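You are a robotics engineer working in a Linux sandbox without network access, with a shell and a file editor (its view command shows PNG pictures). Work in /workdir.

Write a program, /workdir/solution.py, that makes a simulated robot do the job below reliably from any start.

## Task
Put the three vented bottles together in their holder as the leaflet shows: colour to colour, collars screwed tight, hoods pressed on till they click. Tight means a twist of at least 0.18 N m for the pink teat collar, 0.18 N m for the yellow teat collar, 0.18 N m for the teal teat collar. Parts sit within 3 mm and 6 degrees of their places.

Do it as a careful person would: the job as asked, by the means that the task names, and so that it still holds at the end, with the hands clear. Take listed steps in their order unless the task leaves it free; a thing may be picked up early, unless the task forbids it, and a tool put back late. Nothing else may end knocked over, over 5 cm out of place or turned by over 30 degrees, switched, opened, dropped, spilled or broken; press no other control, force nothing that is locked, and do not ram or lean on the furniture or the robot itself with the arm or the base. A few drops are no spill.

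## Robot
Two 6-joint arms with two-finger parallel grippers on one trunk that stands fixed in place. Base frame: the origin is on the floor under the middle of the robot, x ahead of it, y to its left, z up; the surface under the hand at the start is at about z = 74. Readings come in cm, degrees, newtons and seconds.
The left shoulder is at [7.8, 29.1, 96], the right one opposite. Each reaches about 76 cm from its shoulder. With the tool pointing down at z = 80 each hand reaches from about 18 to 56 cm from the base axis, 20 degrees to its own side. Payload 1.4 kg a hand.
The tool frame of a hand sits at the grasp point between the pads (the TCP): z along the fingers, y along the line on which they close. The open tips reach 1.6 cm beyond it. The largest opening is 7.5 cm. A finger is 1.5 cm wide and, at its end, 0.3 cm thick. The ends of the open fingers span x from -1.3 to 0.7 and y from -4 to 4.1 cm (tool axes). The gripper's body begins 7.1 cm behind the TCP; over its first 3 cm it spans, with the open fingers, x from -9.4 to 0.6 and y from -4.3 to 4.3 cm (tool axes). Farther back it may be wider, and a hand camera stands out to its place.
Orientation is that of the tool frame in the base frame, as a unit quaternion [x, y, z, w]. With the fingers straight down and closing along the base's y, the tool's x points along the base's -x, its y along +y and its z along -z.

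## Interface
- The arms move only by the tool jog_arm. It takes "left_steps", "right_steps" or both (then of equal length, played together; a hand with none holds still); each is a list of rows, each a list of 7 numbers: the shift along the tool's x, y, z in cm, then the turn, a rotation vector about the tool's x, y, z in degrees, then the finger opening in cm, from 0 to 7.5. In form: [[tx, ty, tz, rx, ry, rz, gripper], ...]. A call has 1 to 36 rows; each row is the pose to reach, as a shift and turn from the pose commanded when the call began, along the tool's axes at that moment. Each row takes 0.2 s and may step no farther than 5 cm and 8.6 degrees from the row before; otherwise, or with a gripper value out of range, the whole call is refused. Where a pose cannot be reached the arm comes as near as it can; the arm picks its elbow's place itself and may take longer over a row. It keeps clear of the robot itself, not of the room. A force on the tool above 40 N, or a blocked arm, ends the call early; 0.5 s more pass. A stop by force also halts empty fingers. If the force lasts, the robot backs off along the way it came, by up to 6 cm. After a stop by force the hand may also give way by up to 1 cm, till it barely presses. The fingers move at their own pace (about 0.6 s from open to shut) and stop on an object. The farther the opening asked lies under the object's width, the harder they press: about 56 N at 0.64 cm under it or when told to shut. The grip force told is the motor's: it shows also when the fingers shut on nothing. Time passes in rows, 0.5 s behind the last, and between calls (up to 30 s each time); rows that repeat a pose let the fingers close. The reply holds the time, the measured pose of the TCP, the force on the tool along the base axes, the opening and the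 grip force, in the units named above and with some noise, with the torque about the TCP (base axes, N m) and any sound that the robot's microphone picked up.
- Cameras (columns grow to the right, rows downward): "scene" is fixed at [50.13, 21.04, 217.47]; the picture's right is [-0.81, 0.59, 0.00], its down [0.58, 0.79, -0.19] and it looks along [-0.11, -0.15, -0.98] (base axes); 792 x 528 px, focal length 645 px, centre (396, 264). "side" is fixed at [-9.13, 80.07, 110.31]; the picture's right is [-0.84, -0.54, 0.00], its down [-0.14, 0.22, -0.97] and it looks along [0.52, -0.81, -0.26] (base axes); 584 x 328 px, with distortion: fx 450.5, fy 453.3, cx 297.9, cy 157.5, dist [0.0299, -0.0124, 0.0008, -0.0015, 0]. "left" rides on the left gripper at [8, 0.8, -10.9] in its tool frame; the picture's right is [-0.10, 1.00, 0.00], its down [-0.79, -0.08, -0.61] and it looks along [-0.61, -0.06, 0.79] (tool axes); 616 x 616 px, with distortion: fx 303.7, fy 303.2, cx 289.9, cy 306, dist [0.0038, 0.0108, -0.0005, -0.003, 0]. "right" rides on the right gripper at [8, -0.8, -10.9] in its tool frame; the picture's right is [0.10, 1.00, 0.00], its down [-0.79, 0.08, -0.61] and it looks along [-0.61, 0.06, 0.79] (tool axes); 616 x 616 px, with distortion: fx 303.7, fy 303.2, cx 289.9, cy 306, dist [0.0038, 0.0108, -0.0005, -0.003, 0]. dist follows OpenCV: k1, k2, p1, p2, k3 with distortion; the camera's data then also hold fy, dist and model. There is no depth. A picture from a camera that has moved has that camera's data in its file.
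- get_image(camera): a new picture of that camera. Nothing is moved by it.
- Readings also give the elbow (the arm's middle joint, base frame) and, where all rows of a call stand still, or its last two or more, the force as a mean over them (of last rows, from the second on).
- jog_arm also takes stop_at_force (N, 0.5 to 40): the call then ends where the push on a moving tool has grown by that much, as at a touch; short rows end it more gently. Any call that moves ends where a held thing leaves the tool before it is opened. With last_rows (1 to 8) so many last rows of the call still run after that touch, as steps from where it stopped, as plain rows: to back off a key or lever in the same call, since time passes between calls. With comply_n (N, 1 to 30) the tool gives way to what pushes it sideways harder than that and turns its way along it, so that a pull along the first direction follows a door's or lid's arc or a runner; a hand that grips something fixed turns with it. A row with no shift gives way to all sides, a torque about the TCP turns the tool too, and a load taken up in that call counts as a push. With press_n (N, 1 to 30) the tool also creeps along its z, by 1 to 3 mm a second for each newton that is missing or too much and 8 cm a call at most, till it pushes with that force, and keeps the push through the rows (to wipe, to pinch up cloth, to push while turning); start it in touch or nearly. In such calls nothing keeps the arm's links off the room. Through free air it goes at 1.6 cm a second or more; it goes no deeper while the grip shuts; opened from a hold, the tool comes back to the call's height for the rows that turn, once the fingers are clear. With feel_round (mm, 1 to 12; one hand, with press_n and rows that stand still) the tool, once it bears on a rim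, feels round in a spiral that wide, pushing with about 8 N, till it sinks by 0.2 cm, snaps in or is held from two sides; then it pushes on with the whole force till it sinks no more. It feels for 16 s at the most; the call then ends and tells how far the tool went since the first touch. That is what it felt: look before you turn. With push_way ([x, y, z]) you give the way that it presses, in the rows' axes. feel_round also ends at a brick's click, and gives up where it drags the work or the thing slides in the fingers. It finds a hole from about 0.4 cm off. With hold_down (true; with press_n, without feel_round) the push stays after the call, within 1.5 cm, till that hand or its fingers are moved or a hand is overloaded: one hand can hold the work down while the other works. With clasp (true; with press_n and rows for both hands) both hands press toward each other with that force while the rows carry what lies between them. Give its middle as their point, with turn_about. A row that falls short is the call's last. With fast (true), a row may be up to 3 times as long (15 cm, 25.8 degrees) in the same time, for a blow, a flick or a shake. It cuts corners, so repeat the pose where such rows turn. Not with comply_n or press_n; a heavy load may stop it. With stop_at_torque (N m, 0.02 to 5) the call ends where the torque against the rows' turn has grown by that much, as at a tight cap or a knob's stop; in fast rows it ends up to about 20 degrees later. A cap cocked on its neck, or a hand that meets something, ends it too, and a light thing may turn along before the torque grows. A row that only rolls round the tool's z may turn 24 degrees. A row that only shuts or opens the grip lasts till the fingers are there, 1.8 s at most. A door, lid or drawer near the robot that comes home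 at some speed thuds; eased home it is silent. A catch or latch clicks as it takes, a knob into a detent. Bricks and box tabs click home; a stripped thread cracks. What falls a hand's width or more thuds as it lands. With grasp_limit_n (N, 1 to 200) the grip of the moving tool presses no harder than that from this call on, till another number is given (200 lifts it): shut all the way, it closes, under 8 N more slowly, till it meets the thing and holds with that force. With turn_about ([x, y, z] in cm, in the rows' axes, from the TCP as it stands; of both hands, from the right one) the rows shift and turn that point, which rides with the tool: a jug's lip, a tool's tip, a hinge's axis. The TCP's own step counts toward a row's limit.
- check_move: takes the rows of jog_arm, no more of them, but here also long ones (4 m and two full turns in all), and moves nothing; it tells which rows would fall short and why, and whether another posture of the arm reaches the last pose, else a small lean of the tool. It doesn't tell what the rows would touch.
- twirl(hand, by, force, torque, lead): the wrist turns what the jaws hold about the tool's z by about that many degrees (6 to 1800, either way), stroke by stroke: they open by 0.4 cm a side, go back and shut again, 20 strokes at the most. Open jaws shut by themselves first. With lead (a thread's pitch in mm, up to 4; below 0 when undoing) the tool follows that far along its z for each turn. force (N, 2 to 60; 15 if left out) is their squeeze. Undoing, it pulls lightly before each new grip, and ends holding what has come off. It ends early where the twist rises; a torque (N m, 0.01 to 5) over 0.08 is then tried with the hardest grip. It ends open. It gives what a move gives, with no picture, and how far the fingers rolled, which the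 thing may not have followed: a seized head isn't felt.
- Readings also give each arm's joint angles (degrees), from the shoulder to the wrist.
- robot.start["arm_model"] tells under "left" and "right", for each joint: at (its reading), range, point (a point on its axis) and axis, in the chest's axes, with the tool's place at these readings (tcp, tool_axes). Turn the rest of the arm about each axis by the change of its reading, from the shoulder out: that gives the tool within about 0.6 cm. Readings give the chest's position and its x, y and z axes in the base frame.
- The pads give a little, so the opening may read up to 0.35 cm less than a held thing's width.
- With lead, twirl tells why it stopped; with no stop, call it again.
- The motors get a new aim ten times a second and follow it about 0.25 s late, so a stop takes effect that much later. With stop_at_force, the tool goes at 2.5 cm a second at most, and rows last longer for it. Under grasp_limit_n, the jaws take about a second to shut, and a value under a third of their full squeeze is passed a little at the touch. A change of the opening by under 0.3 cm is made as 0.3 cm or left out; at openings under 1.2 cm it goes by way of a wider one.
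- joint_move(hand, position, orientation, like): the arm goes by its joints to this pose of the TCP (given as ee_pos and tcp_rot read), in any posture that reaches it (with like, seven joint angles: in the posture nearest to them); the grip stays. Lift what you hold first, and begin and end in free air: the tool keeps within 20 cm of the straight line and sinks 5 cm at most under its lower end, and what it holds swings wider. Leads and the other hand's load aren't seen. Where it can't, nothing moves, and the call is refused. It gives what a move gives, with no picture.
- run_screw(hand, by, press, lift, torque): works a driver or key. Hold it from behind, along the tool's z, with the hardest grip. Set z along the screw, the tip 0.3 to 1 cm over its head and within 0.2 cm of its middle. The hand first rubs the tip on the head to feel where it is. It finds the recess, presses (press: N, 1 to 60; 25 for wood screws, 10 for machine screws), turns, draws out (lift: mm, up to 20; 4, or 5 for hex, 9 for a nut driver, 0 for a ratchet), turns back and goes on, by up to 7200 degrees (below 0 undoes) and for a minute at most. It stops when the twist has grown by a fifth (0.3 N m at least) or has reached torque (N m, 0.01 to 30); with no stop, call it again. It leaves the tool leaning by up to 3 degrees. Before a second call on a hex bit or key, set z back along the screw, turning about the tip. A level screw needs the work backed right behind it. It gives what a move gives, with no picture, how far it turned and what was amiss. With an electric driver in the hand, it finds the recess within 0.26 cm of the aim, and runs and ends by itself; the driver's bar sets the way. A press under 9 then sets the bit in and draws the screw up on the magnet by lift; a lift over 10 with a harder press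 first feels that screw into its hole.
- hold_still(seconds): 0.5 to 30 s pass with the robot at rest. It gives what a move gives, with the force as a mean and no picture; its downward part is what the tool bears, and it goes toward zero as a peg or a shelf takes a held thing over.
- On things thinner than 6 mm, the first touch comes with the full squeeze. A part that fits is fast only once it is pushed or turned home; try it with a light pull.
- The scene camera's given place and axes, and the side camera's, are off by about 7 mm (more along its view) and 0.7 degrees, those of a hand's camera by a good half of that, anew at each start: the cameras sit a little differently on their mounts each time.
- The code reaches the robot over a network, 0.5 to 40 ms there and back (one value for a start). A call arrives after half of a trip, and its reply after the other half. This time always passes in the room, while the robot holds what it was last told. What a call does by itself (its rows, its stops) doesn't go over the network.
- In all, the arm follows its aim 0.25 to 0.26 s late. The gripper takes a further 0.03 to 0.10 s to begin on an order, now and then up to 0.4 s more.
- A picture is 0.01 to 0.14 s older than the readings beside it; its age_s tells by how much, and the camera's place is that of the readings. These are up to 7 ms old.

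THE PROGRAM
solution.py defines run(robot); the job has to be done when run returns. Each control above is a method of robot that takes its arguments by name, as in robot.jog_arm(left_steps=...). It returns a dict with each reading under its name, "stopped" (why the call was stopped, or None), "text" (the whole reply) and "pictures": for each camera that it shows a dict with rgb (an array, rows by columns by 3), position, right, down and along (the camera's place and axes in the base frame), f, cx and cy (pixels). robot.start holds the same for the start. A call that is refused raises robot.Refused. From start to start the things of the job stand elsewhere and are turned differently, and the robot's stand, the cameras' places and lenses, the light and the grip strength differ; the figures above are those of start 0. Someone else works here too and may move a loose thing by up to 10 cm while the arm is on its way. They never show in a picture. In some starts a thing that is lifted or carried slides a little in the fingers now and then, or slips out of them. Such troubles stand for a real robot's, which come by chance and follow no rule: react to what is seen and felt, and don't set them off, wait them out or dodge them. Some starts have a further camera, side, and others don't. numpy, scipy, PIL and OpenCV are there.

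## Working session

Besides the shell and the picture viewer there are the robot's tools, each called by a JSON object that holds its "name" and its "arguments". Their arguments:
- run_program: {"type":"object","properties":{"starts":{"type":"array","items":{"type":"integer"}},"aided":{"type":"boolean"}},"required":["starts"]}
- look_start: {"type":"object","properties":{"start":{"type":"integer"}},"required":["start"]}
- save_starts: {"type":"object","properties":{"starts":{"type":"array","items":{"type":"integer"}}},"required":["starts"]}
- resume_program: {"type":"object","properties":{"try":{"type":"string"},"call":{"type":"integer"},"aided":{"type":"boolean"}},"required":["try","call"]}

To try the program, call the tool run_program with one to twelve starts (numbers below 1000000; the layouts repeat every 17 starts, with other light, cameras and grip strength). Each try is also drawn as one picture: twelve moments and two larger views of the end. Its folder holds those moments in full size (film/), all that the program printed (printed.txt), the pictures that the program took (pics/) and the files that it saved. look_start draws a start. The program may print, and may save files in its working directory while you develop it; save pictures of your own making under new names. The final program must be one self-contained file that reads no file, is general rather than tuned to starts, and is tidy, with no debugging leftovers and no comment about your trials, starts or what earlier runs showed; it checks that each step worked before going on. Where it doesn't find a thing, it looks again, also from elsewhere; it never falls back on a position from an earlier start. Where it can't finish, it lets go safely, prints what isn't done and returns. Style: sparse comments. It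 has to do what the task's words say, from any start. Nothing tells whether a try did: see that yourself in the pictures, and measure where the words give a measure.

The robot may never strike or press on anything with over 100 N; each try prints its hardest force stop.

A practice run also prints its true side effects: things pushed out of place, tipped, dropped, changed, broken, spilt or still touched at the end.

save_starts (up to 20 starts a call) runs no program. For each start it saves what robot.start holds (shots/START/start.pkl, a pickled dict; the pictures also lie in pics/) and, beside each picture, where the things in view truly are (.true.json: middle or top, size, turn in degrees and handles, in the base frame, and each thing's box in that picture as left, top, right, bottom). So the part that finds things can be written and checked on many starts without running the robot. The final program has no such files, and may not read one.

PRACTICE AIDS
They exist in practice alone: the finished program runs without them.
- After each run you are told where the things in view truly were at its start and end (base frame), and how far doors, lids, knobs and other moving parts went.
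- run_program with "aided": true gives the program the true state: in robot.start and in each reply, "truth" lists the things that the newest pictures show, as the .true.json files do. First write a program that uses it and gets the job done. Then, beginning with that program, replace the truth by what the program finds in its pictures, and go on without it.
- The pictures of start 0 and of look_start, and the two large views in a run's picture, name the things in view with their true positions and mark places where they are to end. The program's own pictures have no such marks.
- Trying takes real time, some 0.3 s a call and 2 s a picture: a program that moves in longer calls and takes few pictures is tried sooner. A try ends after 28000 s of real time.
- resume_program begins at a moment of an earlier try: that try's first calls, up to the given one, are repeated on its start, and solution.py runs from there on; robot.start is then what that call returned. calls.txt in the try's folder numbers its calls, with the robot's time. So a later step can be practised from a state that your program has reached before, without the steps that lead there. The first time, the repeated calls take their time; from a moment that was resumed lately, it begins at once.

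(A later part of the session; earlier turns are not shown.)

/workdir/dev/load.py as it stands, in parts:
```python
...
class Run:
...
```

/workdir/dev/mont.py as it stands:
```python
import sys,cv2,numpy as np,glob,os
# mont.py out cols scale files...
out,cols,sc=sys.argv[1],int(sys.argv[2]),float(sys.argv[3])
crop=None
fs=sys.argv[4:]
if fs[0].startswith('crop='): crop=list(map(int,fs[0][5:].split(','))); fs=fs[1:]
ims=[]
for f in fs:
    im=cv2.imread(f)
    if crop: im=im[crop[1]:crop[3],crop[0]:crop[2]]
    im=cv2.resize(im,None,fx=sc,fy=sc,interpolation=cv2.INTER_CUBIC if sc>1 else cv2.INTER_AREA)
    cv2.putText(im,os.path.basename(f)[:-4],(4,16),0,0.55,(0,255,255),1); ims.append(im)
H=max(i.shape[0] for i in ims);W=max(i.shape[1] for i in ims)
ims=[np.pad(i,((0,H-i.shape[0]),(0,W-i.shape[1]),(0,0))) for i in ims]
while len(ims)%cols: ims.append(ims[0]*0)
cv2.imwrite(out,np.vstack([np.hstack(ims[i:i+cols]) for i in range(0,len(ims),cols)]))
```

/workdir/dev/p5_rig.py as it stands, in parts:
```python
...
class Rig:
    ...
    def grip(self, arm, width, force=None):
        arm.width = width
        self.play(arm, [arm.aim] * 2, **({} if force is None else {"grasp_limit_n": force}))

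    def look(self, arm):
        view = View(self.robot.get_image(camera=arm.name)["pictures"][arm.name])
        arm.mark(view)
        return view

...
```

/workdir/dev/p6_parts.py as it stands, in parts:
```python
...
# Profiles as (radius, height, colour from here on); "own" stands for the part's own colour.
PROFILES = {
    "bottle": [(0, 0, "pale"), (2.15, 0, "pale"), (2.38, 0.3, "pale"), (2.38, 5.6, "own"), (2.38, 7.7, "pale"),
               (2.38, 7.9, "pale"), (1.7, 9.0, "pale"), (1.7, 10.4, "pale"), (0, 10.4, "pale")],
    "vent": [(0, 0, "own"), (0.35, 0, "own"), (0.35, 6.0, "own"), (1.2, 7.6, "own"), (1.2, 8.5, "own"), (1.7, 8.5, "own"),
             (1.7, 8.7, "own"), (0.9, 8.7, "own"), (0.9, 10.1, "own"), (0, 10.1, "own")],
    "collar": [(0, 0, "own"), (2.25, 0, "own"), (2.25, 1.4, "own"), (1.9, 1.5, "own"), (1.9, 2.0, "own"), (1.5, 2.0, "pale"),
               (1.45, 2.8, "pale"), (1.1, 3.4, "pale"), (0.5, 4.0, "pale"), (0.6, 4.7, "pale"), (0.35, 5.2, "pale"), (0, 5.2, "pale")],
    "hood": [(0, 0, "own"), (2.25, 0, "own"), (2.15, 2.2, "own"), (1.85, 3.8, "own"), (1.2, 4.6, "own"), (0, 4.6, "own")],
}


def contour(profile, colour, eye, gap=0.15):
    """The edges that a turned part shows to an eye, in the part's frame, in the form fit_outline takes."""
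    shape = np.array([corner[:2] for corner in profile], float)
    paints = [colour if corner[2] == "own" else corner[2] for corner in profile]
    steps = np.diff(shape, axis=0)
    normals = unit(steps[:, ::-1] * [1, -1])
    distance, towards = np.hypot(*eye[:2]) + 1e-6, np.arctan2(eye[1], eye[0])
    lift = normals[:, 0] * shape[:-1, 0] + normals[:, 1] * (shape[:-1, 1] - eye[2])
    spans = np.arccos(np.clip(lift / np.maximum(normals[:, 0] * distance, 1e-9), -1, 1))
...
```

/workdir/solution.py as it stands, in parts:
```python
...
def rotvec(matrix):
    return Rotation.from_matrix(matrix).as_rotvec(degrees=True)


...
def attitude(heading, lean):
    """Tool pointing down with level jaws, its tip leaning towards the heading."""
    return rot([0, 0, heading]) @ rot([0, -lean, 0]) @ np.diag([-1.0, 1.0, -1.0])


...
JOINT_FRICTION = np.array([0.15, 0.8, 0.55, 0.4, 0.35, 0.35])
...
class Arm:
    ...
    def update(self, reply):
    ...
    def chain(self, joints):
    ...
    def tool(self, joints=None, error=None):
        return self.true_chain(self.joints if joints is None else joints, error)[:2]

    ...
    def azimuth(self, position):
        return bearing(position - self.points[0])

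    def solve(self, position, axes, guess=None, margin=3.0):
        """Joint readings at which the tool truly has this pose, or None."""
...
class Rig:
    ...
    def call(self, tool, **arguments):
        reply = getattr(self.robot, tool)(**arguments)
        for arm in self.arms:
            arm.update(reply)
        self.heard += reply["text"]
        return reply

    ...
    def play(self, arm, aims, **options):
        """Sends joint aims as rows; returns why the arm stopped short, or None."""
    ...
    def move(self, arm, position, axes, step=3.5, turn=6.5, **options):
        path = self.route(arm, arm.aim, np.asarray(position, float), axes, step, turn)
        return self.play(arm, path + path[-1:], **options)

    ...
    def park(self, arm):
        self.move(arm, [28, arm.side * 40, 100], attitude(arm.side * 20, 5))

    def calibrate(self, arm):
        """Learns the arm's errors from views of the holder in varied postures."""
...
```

View /workdir/view/a.png

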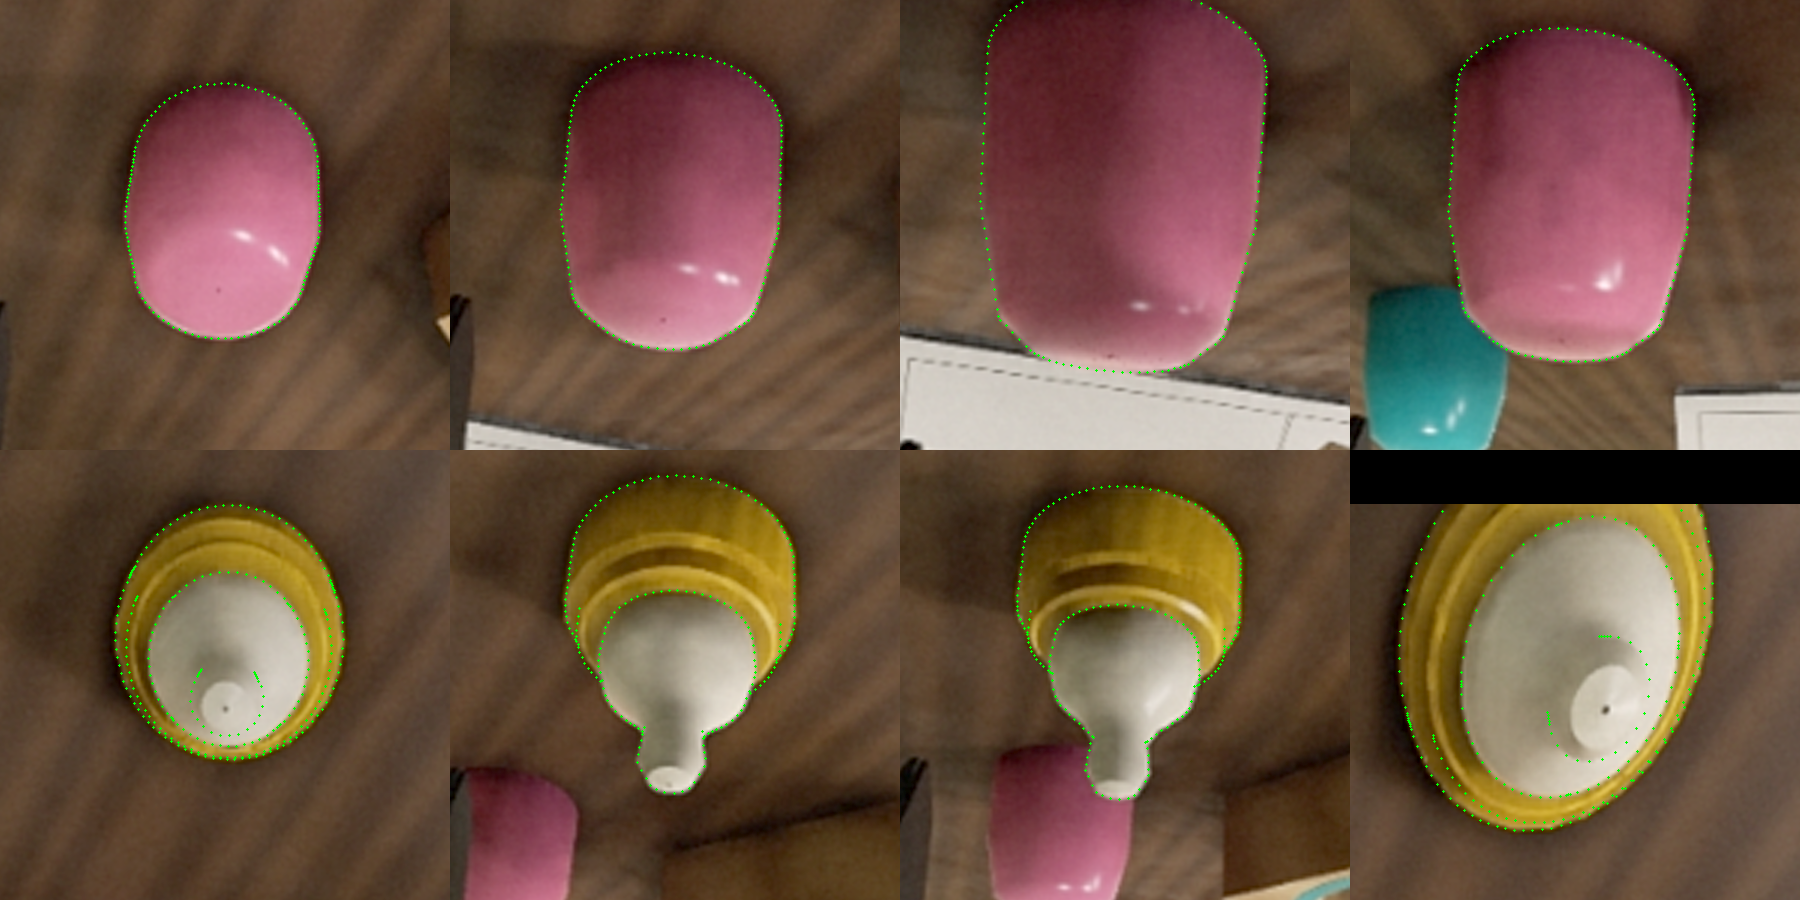

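View /workdir/view/b.png

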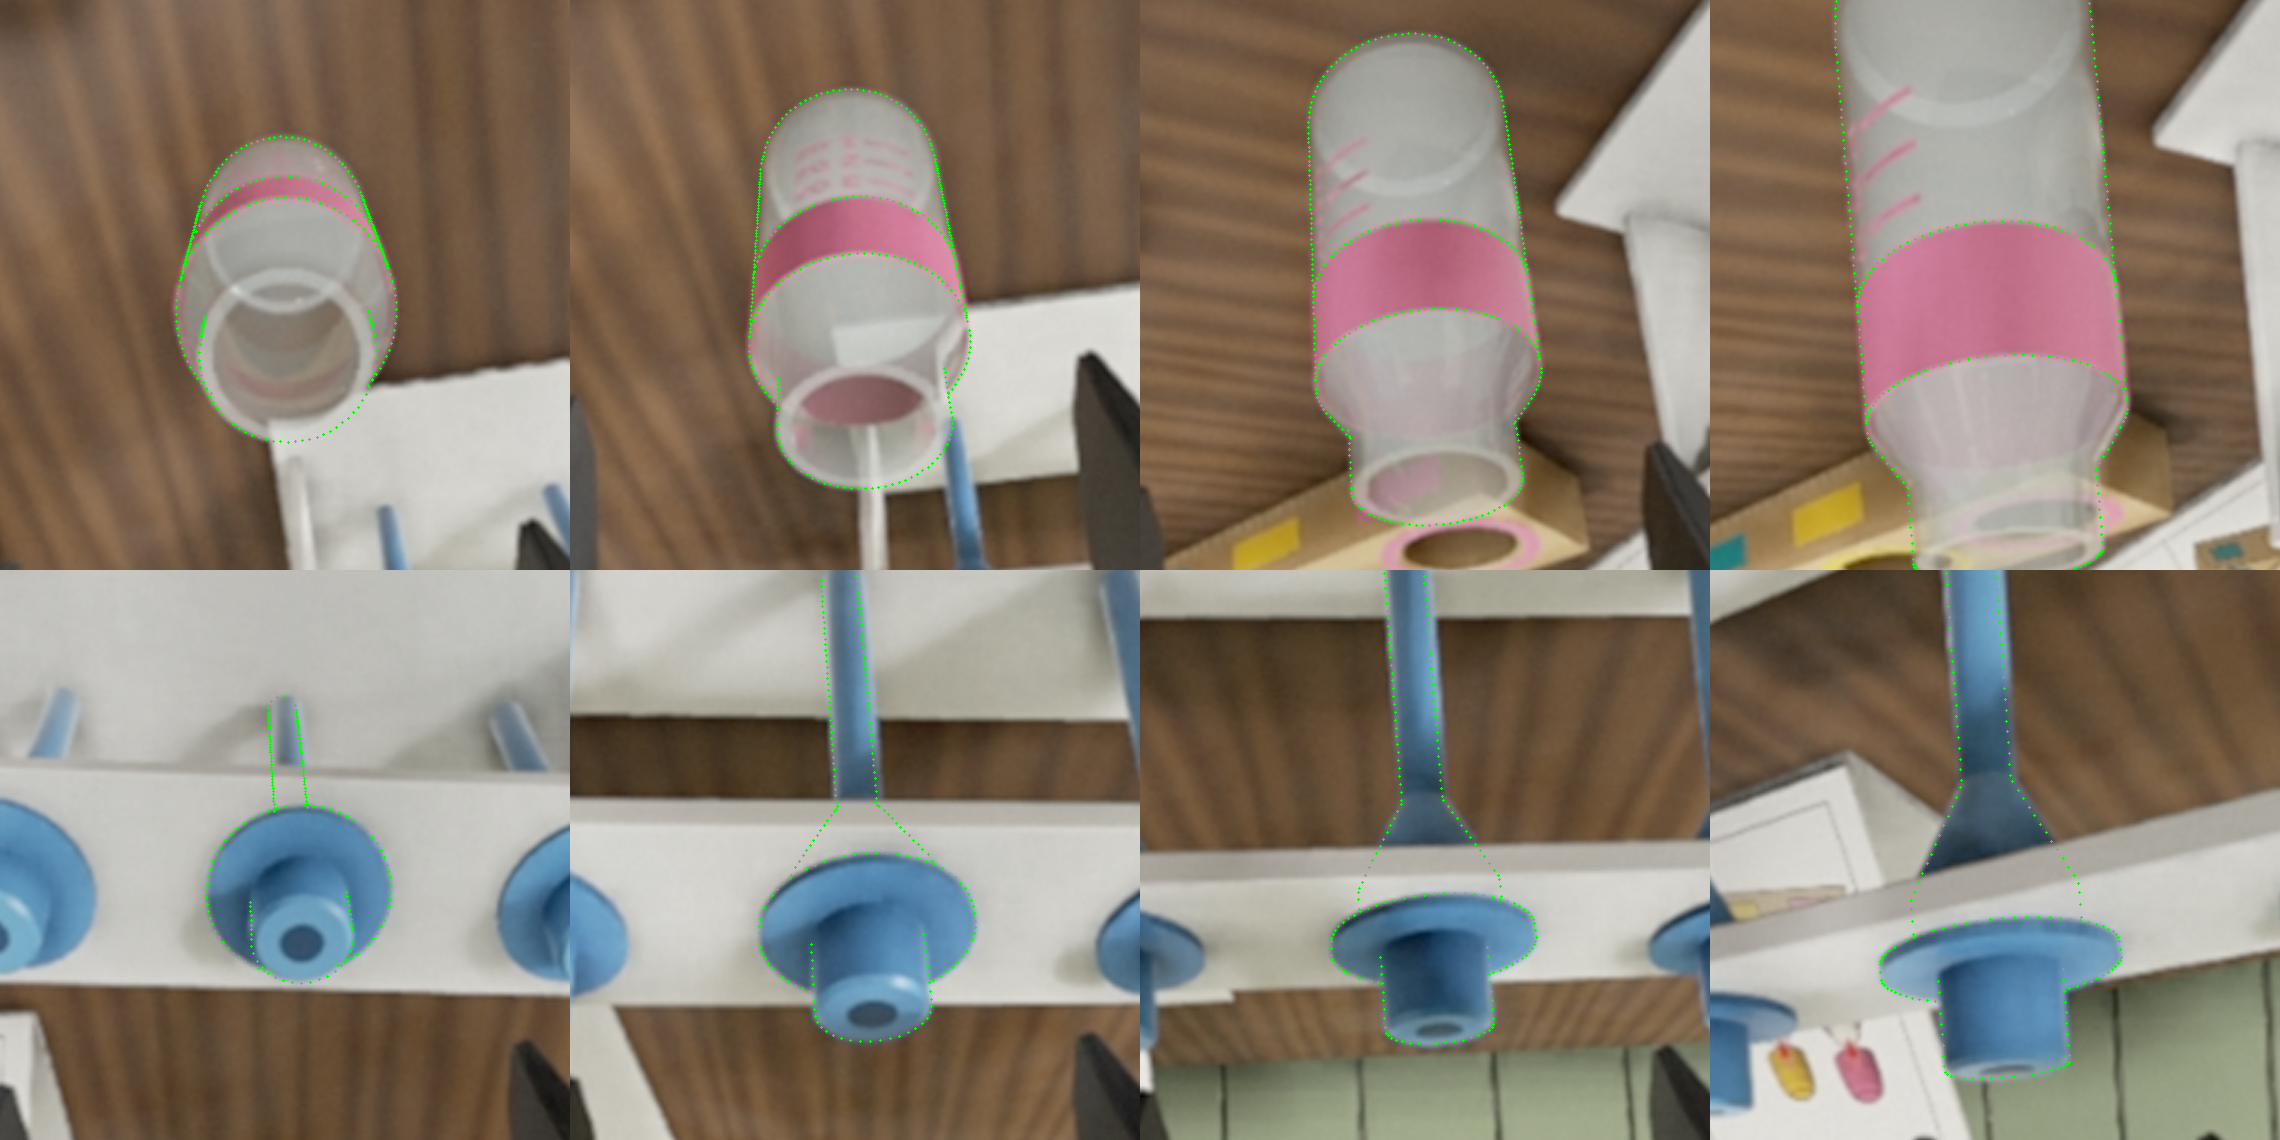

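```bash
cd /workdir/dev; python3 - <<'EOF'
s=open('p6_parts.py').read()
a=s.index('PROFILES = {'); b=s.index('def contour')
s=s[:a]+'''PROFILES = {
    "bottle": [(0, 0, "pale"), (2.35, 0, "pale"), (2.42, 0.3, "pale"), (2.42, 5.45, "own"), (2.42, 7.68, "pale"),
               (2.42, 7.8, "pale"), (1.77, 8.78, "pale"), (1.77, 10.3, "pale"), (0, 10.3, "pale")],
    "vent": [(0, 0, "own"), (0.36, 0, "own"), (0.36, 6.0, "own"), (1.2, 7.6, "own"), (1.2, 8.48, "own"),
             (1.71, 8.48, "own"), (1.71, 8.67, "own"), (0.9, 8.67, "own"), (0.9, 10.04, "own"), (0, 10.04, "own")],
    "collar": [(0, 0, "own"), (2.23, 0, "own"), (2.23, 1.32, "own"), (1.96, 1.42, "own"), (1.96, 2.0, "own"),
               (1.43, 2.0, "pale"), (1.49, 2.56, "pale"), (1.34, 3.13, "pale"), (0.52, 3.98, "pale"),
               (0.61, 4.73, "pale"), (0.41, 5.13, "pale"), (0, 5.13, "pale")],
    "hood": [(0, 0, "own"), (2.21, 0, "own"), (2.17, 2.35, "own"), (1.79, 4.06, "own"), (1.32, 4.5, "own"),
             (0, 4.5, "own")],
}


'''+s[b:]
open('p6_parts.py','w').write(s)
EOF
cat > dbg.py <<'EOF'


import pickle, time, traceback, base64, zlib
np.set_printoptions(precision=2, suppress=True, linewidth=220)
LOG = []
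STATE = None
FIRST = 0
def note(*a):
    print(f'[{len(LOG)+FIRST}]', *[round(float(v),2) if isinstance(v,(float,np.floating)) else v for v in a])
def snapshot(rig):
    return pickle.dumps({k: v for k, v in rig.__dict__.items() if k not in ('robot', 'heard')})
class Spy:
    def __init__(s, robot):
        s.robot = robot; s.start = robot.start; s.Refused = robot.Refused; s.rig=None
        s.T = {}; s.take(robot.start); s.marks = {}
    def take(s, r):
        for t in r.get('truth', []): s.T[t['name']] = dict(t, at=len(LOG))
    def __getattr__(s, name):
        def f(**kw):
            r = getattr(s.robot, name)(**kw)
            s.take(r)
            lite = {k: v for k, v in r.items() if k != 'pictures'}
            lite['pictures'] = {c: {k: v for k, v in p.items() if k != 'rgb'} for c, p in r['pictures'].items()}
            st = None if s.rig is None else {a.name: dict(aim=a.aim.copy(), joints=a.joints.copy(), error=a.error.copy(), mount=a.mount, opening=a.opening) for a in s.rig.arms}
            if st: st['holder'] = s.rig.holder
            LOG.append((name, kw, lite, st))
            ex = [l for l in r['text'].split('\n') if not l.startswith(('left_','right_','chest','time','left joints','right joints','taken','every row'))]
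            if ex and name != 'check_move': note(name, *ex)
            return r
        return f
    def true(s, name):
        return [t for n, t in s.T.items() if name in n]
    def tell(s, *names):
        for n in names:
            for t in s.true(n): note('   TRUE', t['name'], t['centre'], 'yaw', t['yaw'], 'tilt', t['tilt'], t['foot_top_z'], '' if t['at'] == len(LOG) - 1 else 'OLD')
    def mark(s, tag):
        s.marks[tag] = (len(LOG) + FIRST, snapshot(s.rig)); note('MARK', tag)
def dump(spy):
    pickle.dump(dict(start=START, log=LOG, holder=spy.rig.holder, marks=spy.marks, first=FIRST), open('log.pkl', 'wb'))
def show(arm, tag=''):
    p, R = arm.tool()
    note(tag, arm.name, 'p', p, 'qerr', arm.joints - arm.aim, 'F', arm.force, 'T', arm.torque, 'w', arm.opening, arm.squeeze)
class _U(pickle.Unpickler):
    def find_class(s, m, n):
        return globals()[n] if n in ('Arm', 'Part') else super().find_class(m, n)
class _P(pickle.Pickler):
    pass
def snapshot(rig):
    def plain(v):
        if type(v).__name__ in ('Arm', 'Part'): return ('__obj__', type(v).__name__, id(v), plain({k: x for k, x in v.__dict__.items() if k != 'sights'}))
        if isinstance(v, dict): return {k: plain(x) for k, x in v.items()}
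        if isinstance(v, (list, tuple)): return type(v)(plain(x) for x in v)
        return v
    return pickle.dumps(plain({k: v for k, v in rig.__dict__.items() if k not in ('robot', 'heard')}))
def restore(data):
    seen = {}
    def make(v):
        if isinstance(v, tuple) and len(v) == 4 and isinstance(v[0], str) and v[0] == '__obj__':
            if v[2] not in seen:
                o = seen[v[2]] = object.__new__(globals()[v[1]]); o.__dict__.update(make(v[3]))
            return seen[v[2]]
        if isinstance(v, dict): return {k: make(x) for k, x in v.items()}
        if isinstance(v, (list, tuple)): return type(v)(make(x) for x in v)
        return v
    return make(pickle.loads(data))
def run(robot):
    global START
    spy = Spy(robot); START = dict(robot.start)
    if STATE:
        rig = object.__new__(RIG); rig.__dict__.update(restore(zlib.decompress(base64.b64decode(STATE)))); rig.robot = spy; rig.heard = ''
        START = None
    else: rig = RIG(spy)
    spy.rig = rig
    try: experiment(rig, spy)
    except Exception: print(traceback.format_exc())
    finally: dump(spy)
RIG = globals().get('Job', Rig)
EOF
cat > mk.sh <<'EOF'
#!/bin/sh
# mk.sh exp.py [run mark]
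cd /workdir/dev; cat p[0-9]_*.py dbg.py $1 > ../solution.py
if [ -n "$2" ]; then python3 - $2 $3 >> ../solution.py <<'EOP'
import sys,glob,pickle,zlib,base64
d=glob.glob(f'/workdir/runs/{sys.argv[1]}_*')[0]; n,s=pickle.load(open(d+'/log.pkl','rb'))['marks'][sys.argv[2]]
print(f"\nSTATE={base64.b64encode(zlib.compress(s)).decode()!r}\nFIRST={n}"); print('resume',d,'call',n,file=sys.stderr)
EOP
fi
python3 -m py_compile ../solution.py; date
EOF
head -12 ../runs/006_start0/calls.txt | cut -c1-200
cat > e4.py <<'EOF'
def experiment(g, spy):
    t=spy.true('holder')[0]; g.holder=np.array([*t['centre'][:2],t['yaw']])
    for a in g.arms: g.park(a)
    for a in g.arms:
        g.calibrate(a); g.park(a)
    spy.mark('cal')
    L,R=g.left,g.right
    def err(a,p,ax):
        q,A=a.tool(); return np.r_[q-p,rotvec(A@ax.T)]
    for a,p,lean in ((R,[44,3,88],25),(R,[40,-4,88],10),(L,[44,3,88],25)):
        p=np.array(p,float); ax=attitude(a.azimuth(p),lean)
        g.move(a,p+[0,0,6],ax)
        goal=a.solve(p,ax); high=a.solve(p+[0,0,2.5],ax); low=a.solve(p-[0,0,1],ax); note('dq',goal-high)
        away=np.sign(goal-high+1e-6); away[[0,4,5]]=1
        back=away*np.maximum(np.abs(goal-high),JOINT_FRICTION*2+0.7)
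        lead=away*JOINT_FRICTION
        for it in range(7):
            g.play(a,[goal+lead-back-away*JOINT_FRICTION]*2+[goal+lead-back*s for s in (.6,.25,0,0)])
            note(it,'q',a.joints-goal,'lead',lead,'e',err(a,p,ax))
            lead=lead+(goal-a.joints)*(0.8 if it<4 else 0)
        for k in (1,2,3):
            pp=p-[0,0,.7*k]; q=a.solve(pp,ax); g.play(a,[(a.aim+q+lead)/2,q+lead]); note('down',k,a.joints-q,err(a,pp,ax))
        g.move(a,p+[0,0,6],ax)
        if a is R and lean==25:
            q=a.solve(p+[0,0,4],ax); P,A=a.chain(q)[:2]
            g.call('joint_move',hand=a.name,position=P.tolist(),orientation=Rotation.from_matrix(A).as_quat().tolist()); a.aim=q; show(a,'jm')
            for amp in (1,-1):
                B=np.array([.3,1.6,-1.2,.9,.8,.8])*amp
                g.play(a,[q+B*s for s in (1,1,-.8,-.8,.6,.6,-.4,-.4,.2,.2,-.1,0,0)]); show(a,'dither')
        if lean==10: g.park(a)
EOF
./mk.sh e4.py
```

```text
1 3.0 s jog_arm
2 4.5 s jog_arm
3 4.5 s get_image
4 8.4 s jog_arm
5 8.4 s get_image
6 10.0 s jog_arm
7 10.0 s get_image
8 12.6 s jog_arm
9 12.6 s get_image
10 14.7 s jog_arm
11 14.7 s get_image
12 18.5 s jog_arm
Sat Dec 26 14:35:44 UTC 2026
```

{"name": "run_program", "arguments": {"starts": [0], "aided": true}}

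```text
start 0: the program ran to its end; ended at 135 s after 76 calls; force stops 0; side effects: none; picture: runs/007_start0/film.png
truly, at the start (base frame, cm): bottle holder middle [43.8, 3.2, 75.8], turned -118.0 degrees; pink vented bottle middle [38.4, 27.5, 79.2], turned -104.0 degrees; vent tube middle [47.6, 40.5, 80.2], turned -91.0 degrees; yellow vented bottle middle [26.8, 21.9, 79.2], turned -70.0 degrees; vent tube middle [47.6, 35.0, 80.2], turned -91.0 degrees; teal vented bottle middle [25.9, 36.5, 79.2], turned -63.0 degrees; vent tube middle [47.5, 29.5, 80.2], turned -91.0 degrees; pink teat collar middle [22.6, -25.9, 76.6], turned -4.0 degrees; pink bottle hood middle [42.6, -14.4, 76.3], turned -16.0 degrees; yellow teat collar middle [31.8, -15.1, 76.6], turned 30.0 degrees; yellow bottle hood middle [50.1, -35.3, 76.3], turned -37.0 degrees; teal teat collar middle [31.9, -26.9, 76.6], turned -22.0 degrees; teal bottle hood middle [52.9, -21.4, 76.3], turned 18.0 degrees; drying stand middle [47.6, 35.0, 78.8], turned -91.0 degrees; leaflet middle [68.9, 6.5, 87.3], turned -86.0 degrees
truly, at the end (base frame, cm): bottle holder middle [43.8, 3.2, 75.8], turned -118.0 degrees; pink vented bottle middle [38.4, 27.5, 79.2], turned -104.0 degrees; vent tube middle [47.6, 40.5, 80.2], turned -91.0 degrees; yellow vented bottle middle [26.8, 21.9, 79.2], turned -70.0 degrees; vent tube middle [47.6, 35.0, 80.2], turned -91.0 degrees; teal vented bottle middle [25.9, 36.5, 79.2], turned -63.0 degrees; vent tube middle [47.5, 29.5, 80.2], turned -91.0 degrees; pink teat collar middle [22.6, -25.9, 76.6], turned -4.0 degrees; pink bottle hood middle [42.6, -14.4, 76.3], turned -16.0 degrees; yellow teat collar middle [31.8, -15.1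, 76.6], turned 30.0 degrees; yellow bottle hood middle [50.1, -35.3, 76.3], turned -37.0 degrees; teal teat collar middle [31.9, -26.9, 76.6], turned -22.0 degrees; teal bottle hood middle [52.9, -21.4, 76.3], turned 18.0 degrees; leaflet middle [68.9, 6.5, 87.3], turned -86.0 degrees; drying stand middle [47.6, 35.0, 78.8], turned -91.0 degrees
   0.24] F [-2.8 -1.9 -0.8] T [-0.02 -0.01  0.03] w 7.5 0.1
[52] dq [ 0.04  0.37  5.04 -5.41  0.01  0.04]
[53] 0 q [-0.1  -0.16  0.59 -0.09 -0.29 -0.05] lead [ 0.15  0.8   0.55 -0.4   0.35  0.35] e [-0.18 -0.13 -0.14  0.02  0.44 -0.01]
[54] 1 q [-0.25 -0.28  0.26 -0.22 -0.11 -0.34] lead [ 0.23  0.93  0.07 -0.33  0.58  0.39] e [ 0.12 -0.15  0.1   0.18 -0.17  0.11]
[55] 2 q [ 0.19  0.66 -0.81  0.39  0.22  0.05] lead [ 0.43  1.15 -0.13 -0.15  0.67  0.66] e [ 0.04  0.14 -0.15 -0.3   0.07  0.09]
[56] 3 q [ 0.13  0.34 -0.17  0.14  0.2   0.06] lead [ 0.28  0.62  0.52 -0.47  0.5   0.62] e [-0.06  0.02 -0.19 -0.33  0.15  0.04]
[57] 4 q [-0.1  -0.29  0.09  0.23 -0.29  0.16] lead [ 0.17  0.35  0.65 -0.58  0.34  0.57] e [-0.09 -0.04  0.19  0.24  0.21 -0.2 ]
[58] 5 q [-0.08 -0.47  0.29 -0.18  0.    0.36] lead [ 0.17  0.35  0.65 -0.58  0.34  0.57] e [ 0.03 -0.02  0.24  0.26 -0.26 -0.43]
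[59] 6 q [-0.12 -0.5   0.62 -0.44  0.02  0.05] lead [ 0.17  0.35  0.65 -0.58  0.34  0.57] e [ 0.03 -0.09  0.11  0.18 -0.27 -0.17]
[60] down 1 [-0.01 -0.42  0.43 -0.37  0.01  0.24] [ 0.    0.02  0.13  0.23 -0.27 -0.24]
[61] down 2 [ 0.   -0.44  0.25 -0.12 -0.    0.24] [-0.01  0.02  0.23  0.21 -0.22 -0.23]
[62] down 3 [-0.02 -0.52  0.42 -0.31 -0.    0.22] [ 0.01  0.02  0.22  0.27 -0.31 -0.23]
[65] dq [ 0.03  1.39  3.73 -5.13  0.01  0.03]
[66] 0 q [ 0.11  0.13  0.32 -0.32  0.03  0.08] lead [ 0.15  0.8   0.55 -0.4   0.35  0.35] e [-0.1  -0.03 -0.24  0.07  0.11 -0.03]
[67] 1 q [-0.14 -0.36  0.16  0.12 -0.06  0.07] lead [ 0.06  0.69  0.3  -0.15  0.33  0.29] e [-0.02  0.12  0.18 -0.12 -0.02  0.18]
[68] 2 q [-0.05 -0.17  0.38 -0.16 -0.09 -0.02] lead [ 0.17  0.98  0.17 -0.24  0.37  0.23] e [-0.08  0.08 -0.05 -0.03  0.08 -0.01]
[69] 3 q [ 0.05  0.08 -0.19  0.   -0.09 -0.02] lead [ 0.21  1.12 -0.13 -0.11  0.45  0.24] e [ 0.03 -0.1   0.03 -0.12 -0.04 -0.1 ]
[70] 4 q [-0.17  0.61 -0.85  0.52  0.02 -0.32] lead [ 0.17  1.05  0.02 -0.11  0.52  0.26] e [ 0.22  0.04 -0.07  0.29  0.14 -0.11]
[71] 5 q [-0.29  0.04  0.07  0.03 -0.07 -0.42] lead [ 0.17  1.05  0.02 -0.11  0.52  0.26] e [ 0.1   0.23 -0.06  0.17  0.04 -0.12]
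[72] 6 q [-0.09  0.29 -0.01 -0.03  0.23 -0.12] lead [ 0.17  1.05  0.02 -0.11  0.52  0.26] e [ 0.07  0.13 -0.21  0.35  0.05  0.08]
[73] down 1 [ 0.05  0.51 -0.56  0.22  0.24  0.06] [ 0.13 -0.05 -0.13  0.26  0.03  0.12]
[74] down 2 [ 0.06  0.26 -0.29  0.39  0.23  0.06] [-0.03  0.04 -0.09  0.36  0.19  0.09]
[75] down 3 [ 0.08  0.27 -0.34  0.29  0.22  0.05] [ 0.02 -0.01 -0.07  0.27  0.08  0.06]
```

```bash
cd /workdir; cut -c1-220 runs/007_start0/printed.txt | head -32
```

```text
[20] left calibration 9 [1.19 1.26 0.96 2.07 1.66 1.25 1.01 1.6  1.63] [ 0.39 -0.37  1.62  1.33  2.41 -0.76  0.9  -0.5   0.32  0.29 -0.56 -0.81  0.26 -0.28  0.29  0.07  0.02 -0.   -0.09  0.02 -0.02] [-0.43 -0.13  0.85]
[35] right calibration 7 [0.88 1.14 0.73 1.66 0.74 1.29 1.51] [ 0.21  0.56 -0.24 -6.93 -0.69  1.46 -3.01 -1.12  0.07 -0.84 -0.11 -0.56 -0.12 -0.17  0.01  0.02 -0.   -0.01 -0.03  0.02  0.  ] [-0.1  -0.01  0.51]
[36] MARK cal
[37] dq [ 0.04  0.28  5.17 -5.46  0.02  0.03]
[38] 0 q [-0.18 -0.4   1.01 -0.48 -0.23 -0.11] lead [ 0.15  0.8   0.55 -0.4   0.35  0.35] e [-0.09 -0.21 -0.15  0.04  0.21  0.02]
[39] 1 q [ 0.12  0.26 -0.53  0.51  0.17 -0.11] lead [ 0.29  1.12 -0.26 -0.02  0.53  0.44] e [-0.04  0.04  0.   -0.3   0.06  0.15]
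[40] 2 q [-0.04  0.38 -0.05 -0.32 -0.14  0.29] lead [ 0.19  0.91  0.17 -0.42  0.4   0.53] e [ 0.06  0.08 -0.28  0.19  0.16 -0.24]
[41] 3 q [ 0.   -0.37 -0.21  0.24 -0.12 -0.41] lead [ 0.22  0.6   0.21 -0.16  0.51  0.29] e [ 0.03  0.04  0.42  0.17 -0.32  0.43]
[42] 4 q [ 0.04 -0.35  0.63 -0.33  0.26  0.19] lead [ 0.22  0.9   0.38 -0.35  0.61  0.62] e [-0.06 -0.08  0.01 -0.09 -0.14 -0.24]
[43] 5 q [-0.06 -0.1   0.32 -0.27  0.07  0.29] lead [ 0.22  0.9   0.38 -0.35  0.61  0.62] e [ 0.02 -0.06 -0.06  0.07  0.01 -0.35]
[44] 6 q [-0.06 -0.06  0.1   0.14  0.17  0.09] lead [ 0.22  0.9   0.38 -0.35  0.61  0.62] e [-0.01 -0.13 -0.01 -0.2   0.06 -0.22]
[45] down 1 [-0.08  0.42 -0.12  0.32  0.17  0.08] [-0.03 -0.18 -0.34 -0.47  0.4  -0.23]
[46] down 2 [-0.01  0.32 -0.47  0.5   0.17  0.17] [-0.   -0.06 -0.09 -0.28  0.22 -0.24]
[47] down 3 [ 0.01  0.13 -0.07  0.25  0.15  0.26] [-0.06 -0.07 -0.11 -0.22  0.22 -0.3 ]
[49] jm right p [43.97  2.85 91.39] qerr [-0.09  0.85 -0.36  0.46  0.09  0.15] F [2.3 1.2 0.1] T [-0.07  0.08  0.01] w 7.5 0.1
[50] dither right p [44.04  2.87 91.69] qerr [-0.13  0.31  0.06  0.01 -0.   -0.06] F [1.6 0.4 0.9] T [0.01 0.   0.01] w 7.5 0.1
[51] dither right p [43.98  2.98 92.09] qerr [-0.03  0.02 -0.25  0.29 -0.    0.24] F [-2.8 -1.9 -0.8] T [-0.02 -0.01  0.03] w 7.5 0.1
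[52] dq [ 0.04  0.37  5.04 -5.41  0.01  0.04]
[53] 0 q [-0.1  -0.16  0.59 -0.09 -0.29 -0.05] lead [ 0.15  0.8   0.55 -0.4   0.35  0.35] e [-0.18 -0.13 -0.14  0.02  0.44 -0.01]
[54] 1 q [-0.25 -0.28  0.26 -0.22 -0.11 -0.34] lead [ 0.23  0.93  0.07 -0.33  0.58  0.39] e [ 0.12 -0.15  0.1   0.18 -0.17  0.11]
[55] 2 q [ 0.19  0.66 -0.81  0.39  0.22  0.05] lead [ 0.43  1.15 -0.13 -0.15  0.67  0.66] e [ 0.04  0.14 -0.15 -0.3   0.07  0.09]
[56] 3 q [ 0.13  0.34 -0.17  0.14  0.2   0.06] lead [ 0.28  0.62  0.52 -0.47  0.5   0.62] e [-0.06  0.02 -0.19 -0.33  0.15  0.04]
[57] 4 q [-0.1  -0.29  0.09  0.23 -0.29  0.16] lead [ 0.17  0.35  0.65 -0.58  0.34  0.57] e [-0.09 -0.04  0.19  0.24  0.21 -0.2 ]
[58] 5 q [-0.08 -0.47  0.29 -0.18  0.    0.36] lead [ 0.17  0.35  0.65 -0.58  0.34  0.57] e [ 0.03 -0.02  0.24  0.26 -0.26 -0.43]
[59] 6 q [-0.12 -0.5   0.62 -0.44  0.02  0.05] lead [ 0.17  0.35  0.65 -0.58  0.34  0.57] e [ 0.03 -0.09  0.11  0.18 -0.27 -0.17]
[60] down 1 [-0.01 -0.42  0.43 -0.37  0.01  0.24] [ 0.    0.02  0.13  0.23 -0.27 -0.24]
[61] down 2 [ 0.   -0.44  0.25 -0.12 -0.    0.24] [-0.01  0.02  0.23  0.21 -0.22 -0.23]
[62] down 3 [-0.02 -0.52  0.42 -0.31 -0.    0.22] [ 0.01  0.02  0.22  0.27 -0.31 -0.23]
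[65] dq [ 0.03  1.39  3.73 -5.13  0.01  0.03]
[66] 0 q [ 0.11  0.13  0.32 -0.32  0.03  0.08] lead [ 0.15  0.8   0.55 -0.4   0.35  0.35] e [-0.1  -0.03 -0.24  0.07  0.11 -0.03]
[67] 1 q [-0.14 -0.36  0.16  0.12 -0.06  0.07] lead [ 0.06  0.69  0.3  -0.15  0.33  0.29] e [-0.02  0.12  0.18 -0.12 -0.02  0.18]
[68] 2 q [-0.05 -0.17  0.38 -0.16 -0.09 -0.02] lead [ 0.17  0.98  0.17 -0.24  0.37  0.23] e [-0.08  0.08 -0.05 -0.03  0.08 -0.01]
```

```bash
cd /workdir/dev; cat > e5.py <<'EOF'
def experiment(g, spy):
    L,R=g.left,g.right
    g.move(R,[36,-12,100],attitude(-10,10))
    for h in (0,-45,-90):
        pass
    def aim(t):
        for h,off,lean,ang in ((96,0,50,35),(96,0,55,30),(98,0,60,25)):
            p,ax=[33,18,h],attitude(-80,lean)
            if L.solve(np.array(p,float),ax) is not None: return p,ax
    g.move(L,[36,14,102],attitude(-75,55)); g.look(L); g.call('get_image',camera='side') if 0 else spy.get_image(camera='side')
    g.move(R,[36,-14,96],attitude(20,10)); g.look(L)
    g.move(R,[36,-14,96],attitude(-60,10)); g.look(L); spy.get_image(camera='side'); spy.get_image(camera='scene')
    g.move(R,[36,-14,96],attitude(100,10)); g.look(L)
    g.grip(R,3.0); g.look(L); g.look(R)
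    g.move(R,[36,-14,96],attitude(20,10)); g.look(L)
EOF
python3 - <<'EOF'
exec(open('/workdir/dev/load.py').read())
r=Run('007'); L,R=r.arms['left'],r.arms['right']
for p,h,l in (([36,14,102],-75,55),([30,14,102],-75,60),([30,14,100],-75,70),([30,14,100],-60,80)): print(L.solve(np.array(p,float),attitude(h,l)))
for h in (20,-60,100): print(R.solve(np.array([36,-14,96.]),attitude(h,10)))
EOF
./mk.sh e5.py 007 cal
```

```text
[ 11.03  -7.63 113.01  42.54  42.61 -49.59]
[ 11.45 -23.39 127.62  38.11  39.17 -45.14]
[  6.63 -26.   140.41  20.21  29.14 -40.78]
[  8.72 -40.06 159.77 -13.97  39.8  -12.22]
[27.74 15.29 90.76 64.04 91.34  7.62]
[25.63 14.87 91.04 73.32 99.97 85.56]
[ 30.36  14.96  90.96  70.58  80.63 -69.35]
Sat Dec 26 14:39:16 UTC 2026resume /workdir/runs/007_start0 call 36
```

```bash
cd /workdir/dev; sed -i 's/g.move(L,\[36,14,102\],attitude(-75,55))/g.move(L,[31,10,107],attitude(-75,68))/' e5.py; python3 - <<'EOF'
exec(open('/workdir/dev/load.py').read())
r=Run('007'); L,R=r.arms['left'],r.arms['right']
print(L.solve(np.array([31,10,107.]),attitude(-75,68)))
EOF
./mk.sh e5.py 007 cal
```

```text
[ 17.37 -23.72 123.75  27.    38.45 -30.58]
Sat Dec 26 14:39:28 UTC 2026resume /workdir/runs/007_start0 call 36
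```

{"name": "resume_program", "arguments": {"try": "runs/007_start0", "call": 36, "aided": true}}

```text
start 0: the program ran to its end; ended at 88 s after 17 calls; force stops 0; side effects: none; picture: runs/008_start0/film.png
truly, at the start (base frame, cm): bottle holder middle [43.8, 3.2, 75.8], turned -118.0 degrees; pink vented bottle middle [38.4, 27.5, 79.2], turned -104.0 degrees; vent tube middle [47.6, 40.5, 80.2], turned -91.0 degrees; yellow vented bottle middle [26.8, 21.9, 79.2], turned -70.0 degrees; vent tube middle [47.6, 35.0, 80.2], turned -91.0 degrees; teal vented bottle middle [25.9, 36.5, 79.2], turned -63.0 degrees; vent tube middle [47.5, 29.5, 80.2], turned -91.0 degrees; pink teat collar middle [22.6, -25.9, 76.6], turned -4.0 degrees; pink bottle hood middle [42.6, -14.4, 76.3], turned -16.0 degrees; yellow teat collar middle [31.8, -15.1, 76.6], turned 30.0 degrees; yellow bottle hood middle [50.1, -35.3, 76.3], turned -37.0 degrees; teal teat collar middle [31.9, -26.9, 76.6], turned -22.0 degrees; teal bottle hood middle [52.9, -21.4, 76.3], turned 18.0 degrees; drying stand middle [47.6, 35.0, 78.8], turned -91.0 degrees; leaflet middle [68.9, 6.5, 87.3], turned -86.0 degrees
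truly, at the end (base frame, cm): bottle holder middle [43.8, 3.2, 75.8], turned -118.0 degrees; pink vented bottle middle [38.4, 27.5, 79.2], turned -104.0 degrees; vent tube middle [47.6, 40.5, 80.2], turned -91.0 degrees; yellow vented bottle middle [26.8, 21.9, 79.2], turned -70.0 degrees; vent tube middle [47.6, 35.0, 80.2], turned -91.0 degrees; teal vented bottle middle [25.9, 36.5, 79.2], turned -63.0 degrees; vent tube middle [47.5, 29.5, 80.2], turned -91.0 degrees; pink teat collar middle [22.6, -25.9, 76.6], turned -4.0 degrees; pink bottle hood middle [42.6, -14.4, 76.3], turned -16.0 degrees; yellow teat collar middle [31.8, -15.1, 76.6], turned 30.0 degrees; yellow bottle hood middle [50.1, -35.3, 76.3], turned -37.0 degrees; teal teat collar middle [31.9, -26.9, 76.6], turned -22.0 degrees; teal bottle hood middle [52.9, -21.4, 76.3], turned 18.0 degrees; leaflet middle [68.9, 6.5, 87.3], turned -86.0 degrees; drying stand middle [47.6, 35.0, 78.8], turned -91.0 degrees
```

```bash
cd /workdir; ls runs/008_start0/pics | tr '\n' ' '; cat runs/008_start0/printed.txt; P=runs/008_start0/pics; python3 dev/mont.py view/a.png 4 0.9 $(ls $P/*.png | grep -v /000)
```

```text
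050_left.json 050_left.png 051_side.json 051_side.png 053_left.json 053_left.png 056_left.json 056_left.png 057_side.json 057_side.png 058_scene.json 058_scene.png 061_left.json 061_left.png 063_left.json 063_left.png 064_right.json 064_right.png 067_left.json 067_left.png 
```

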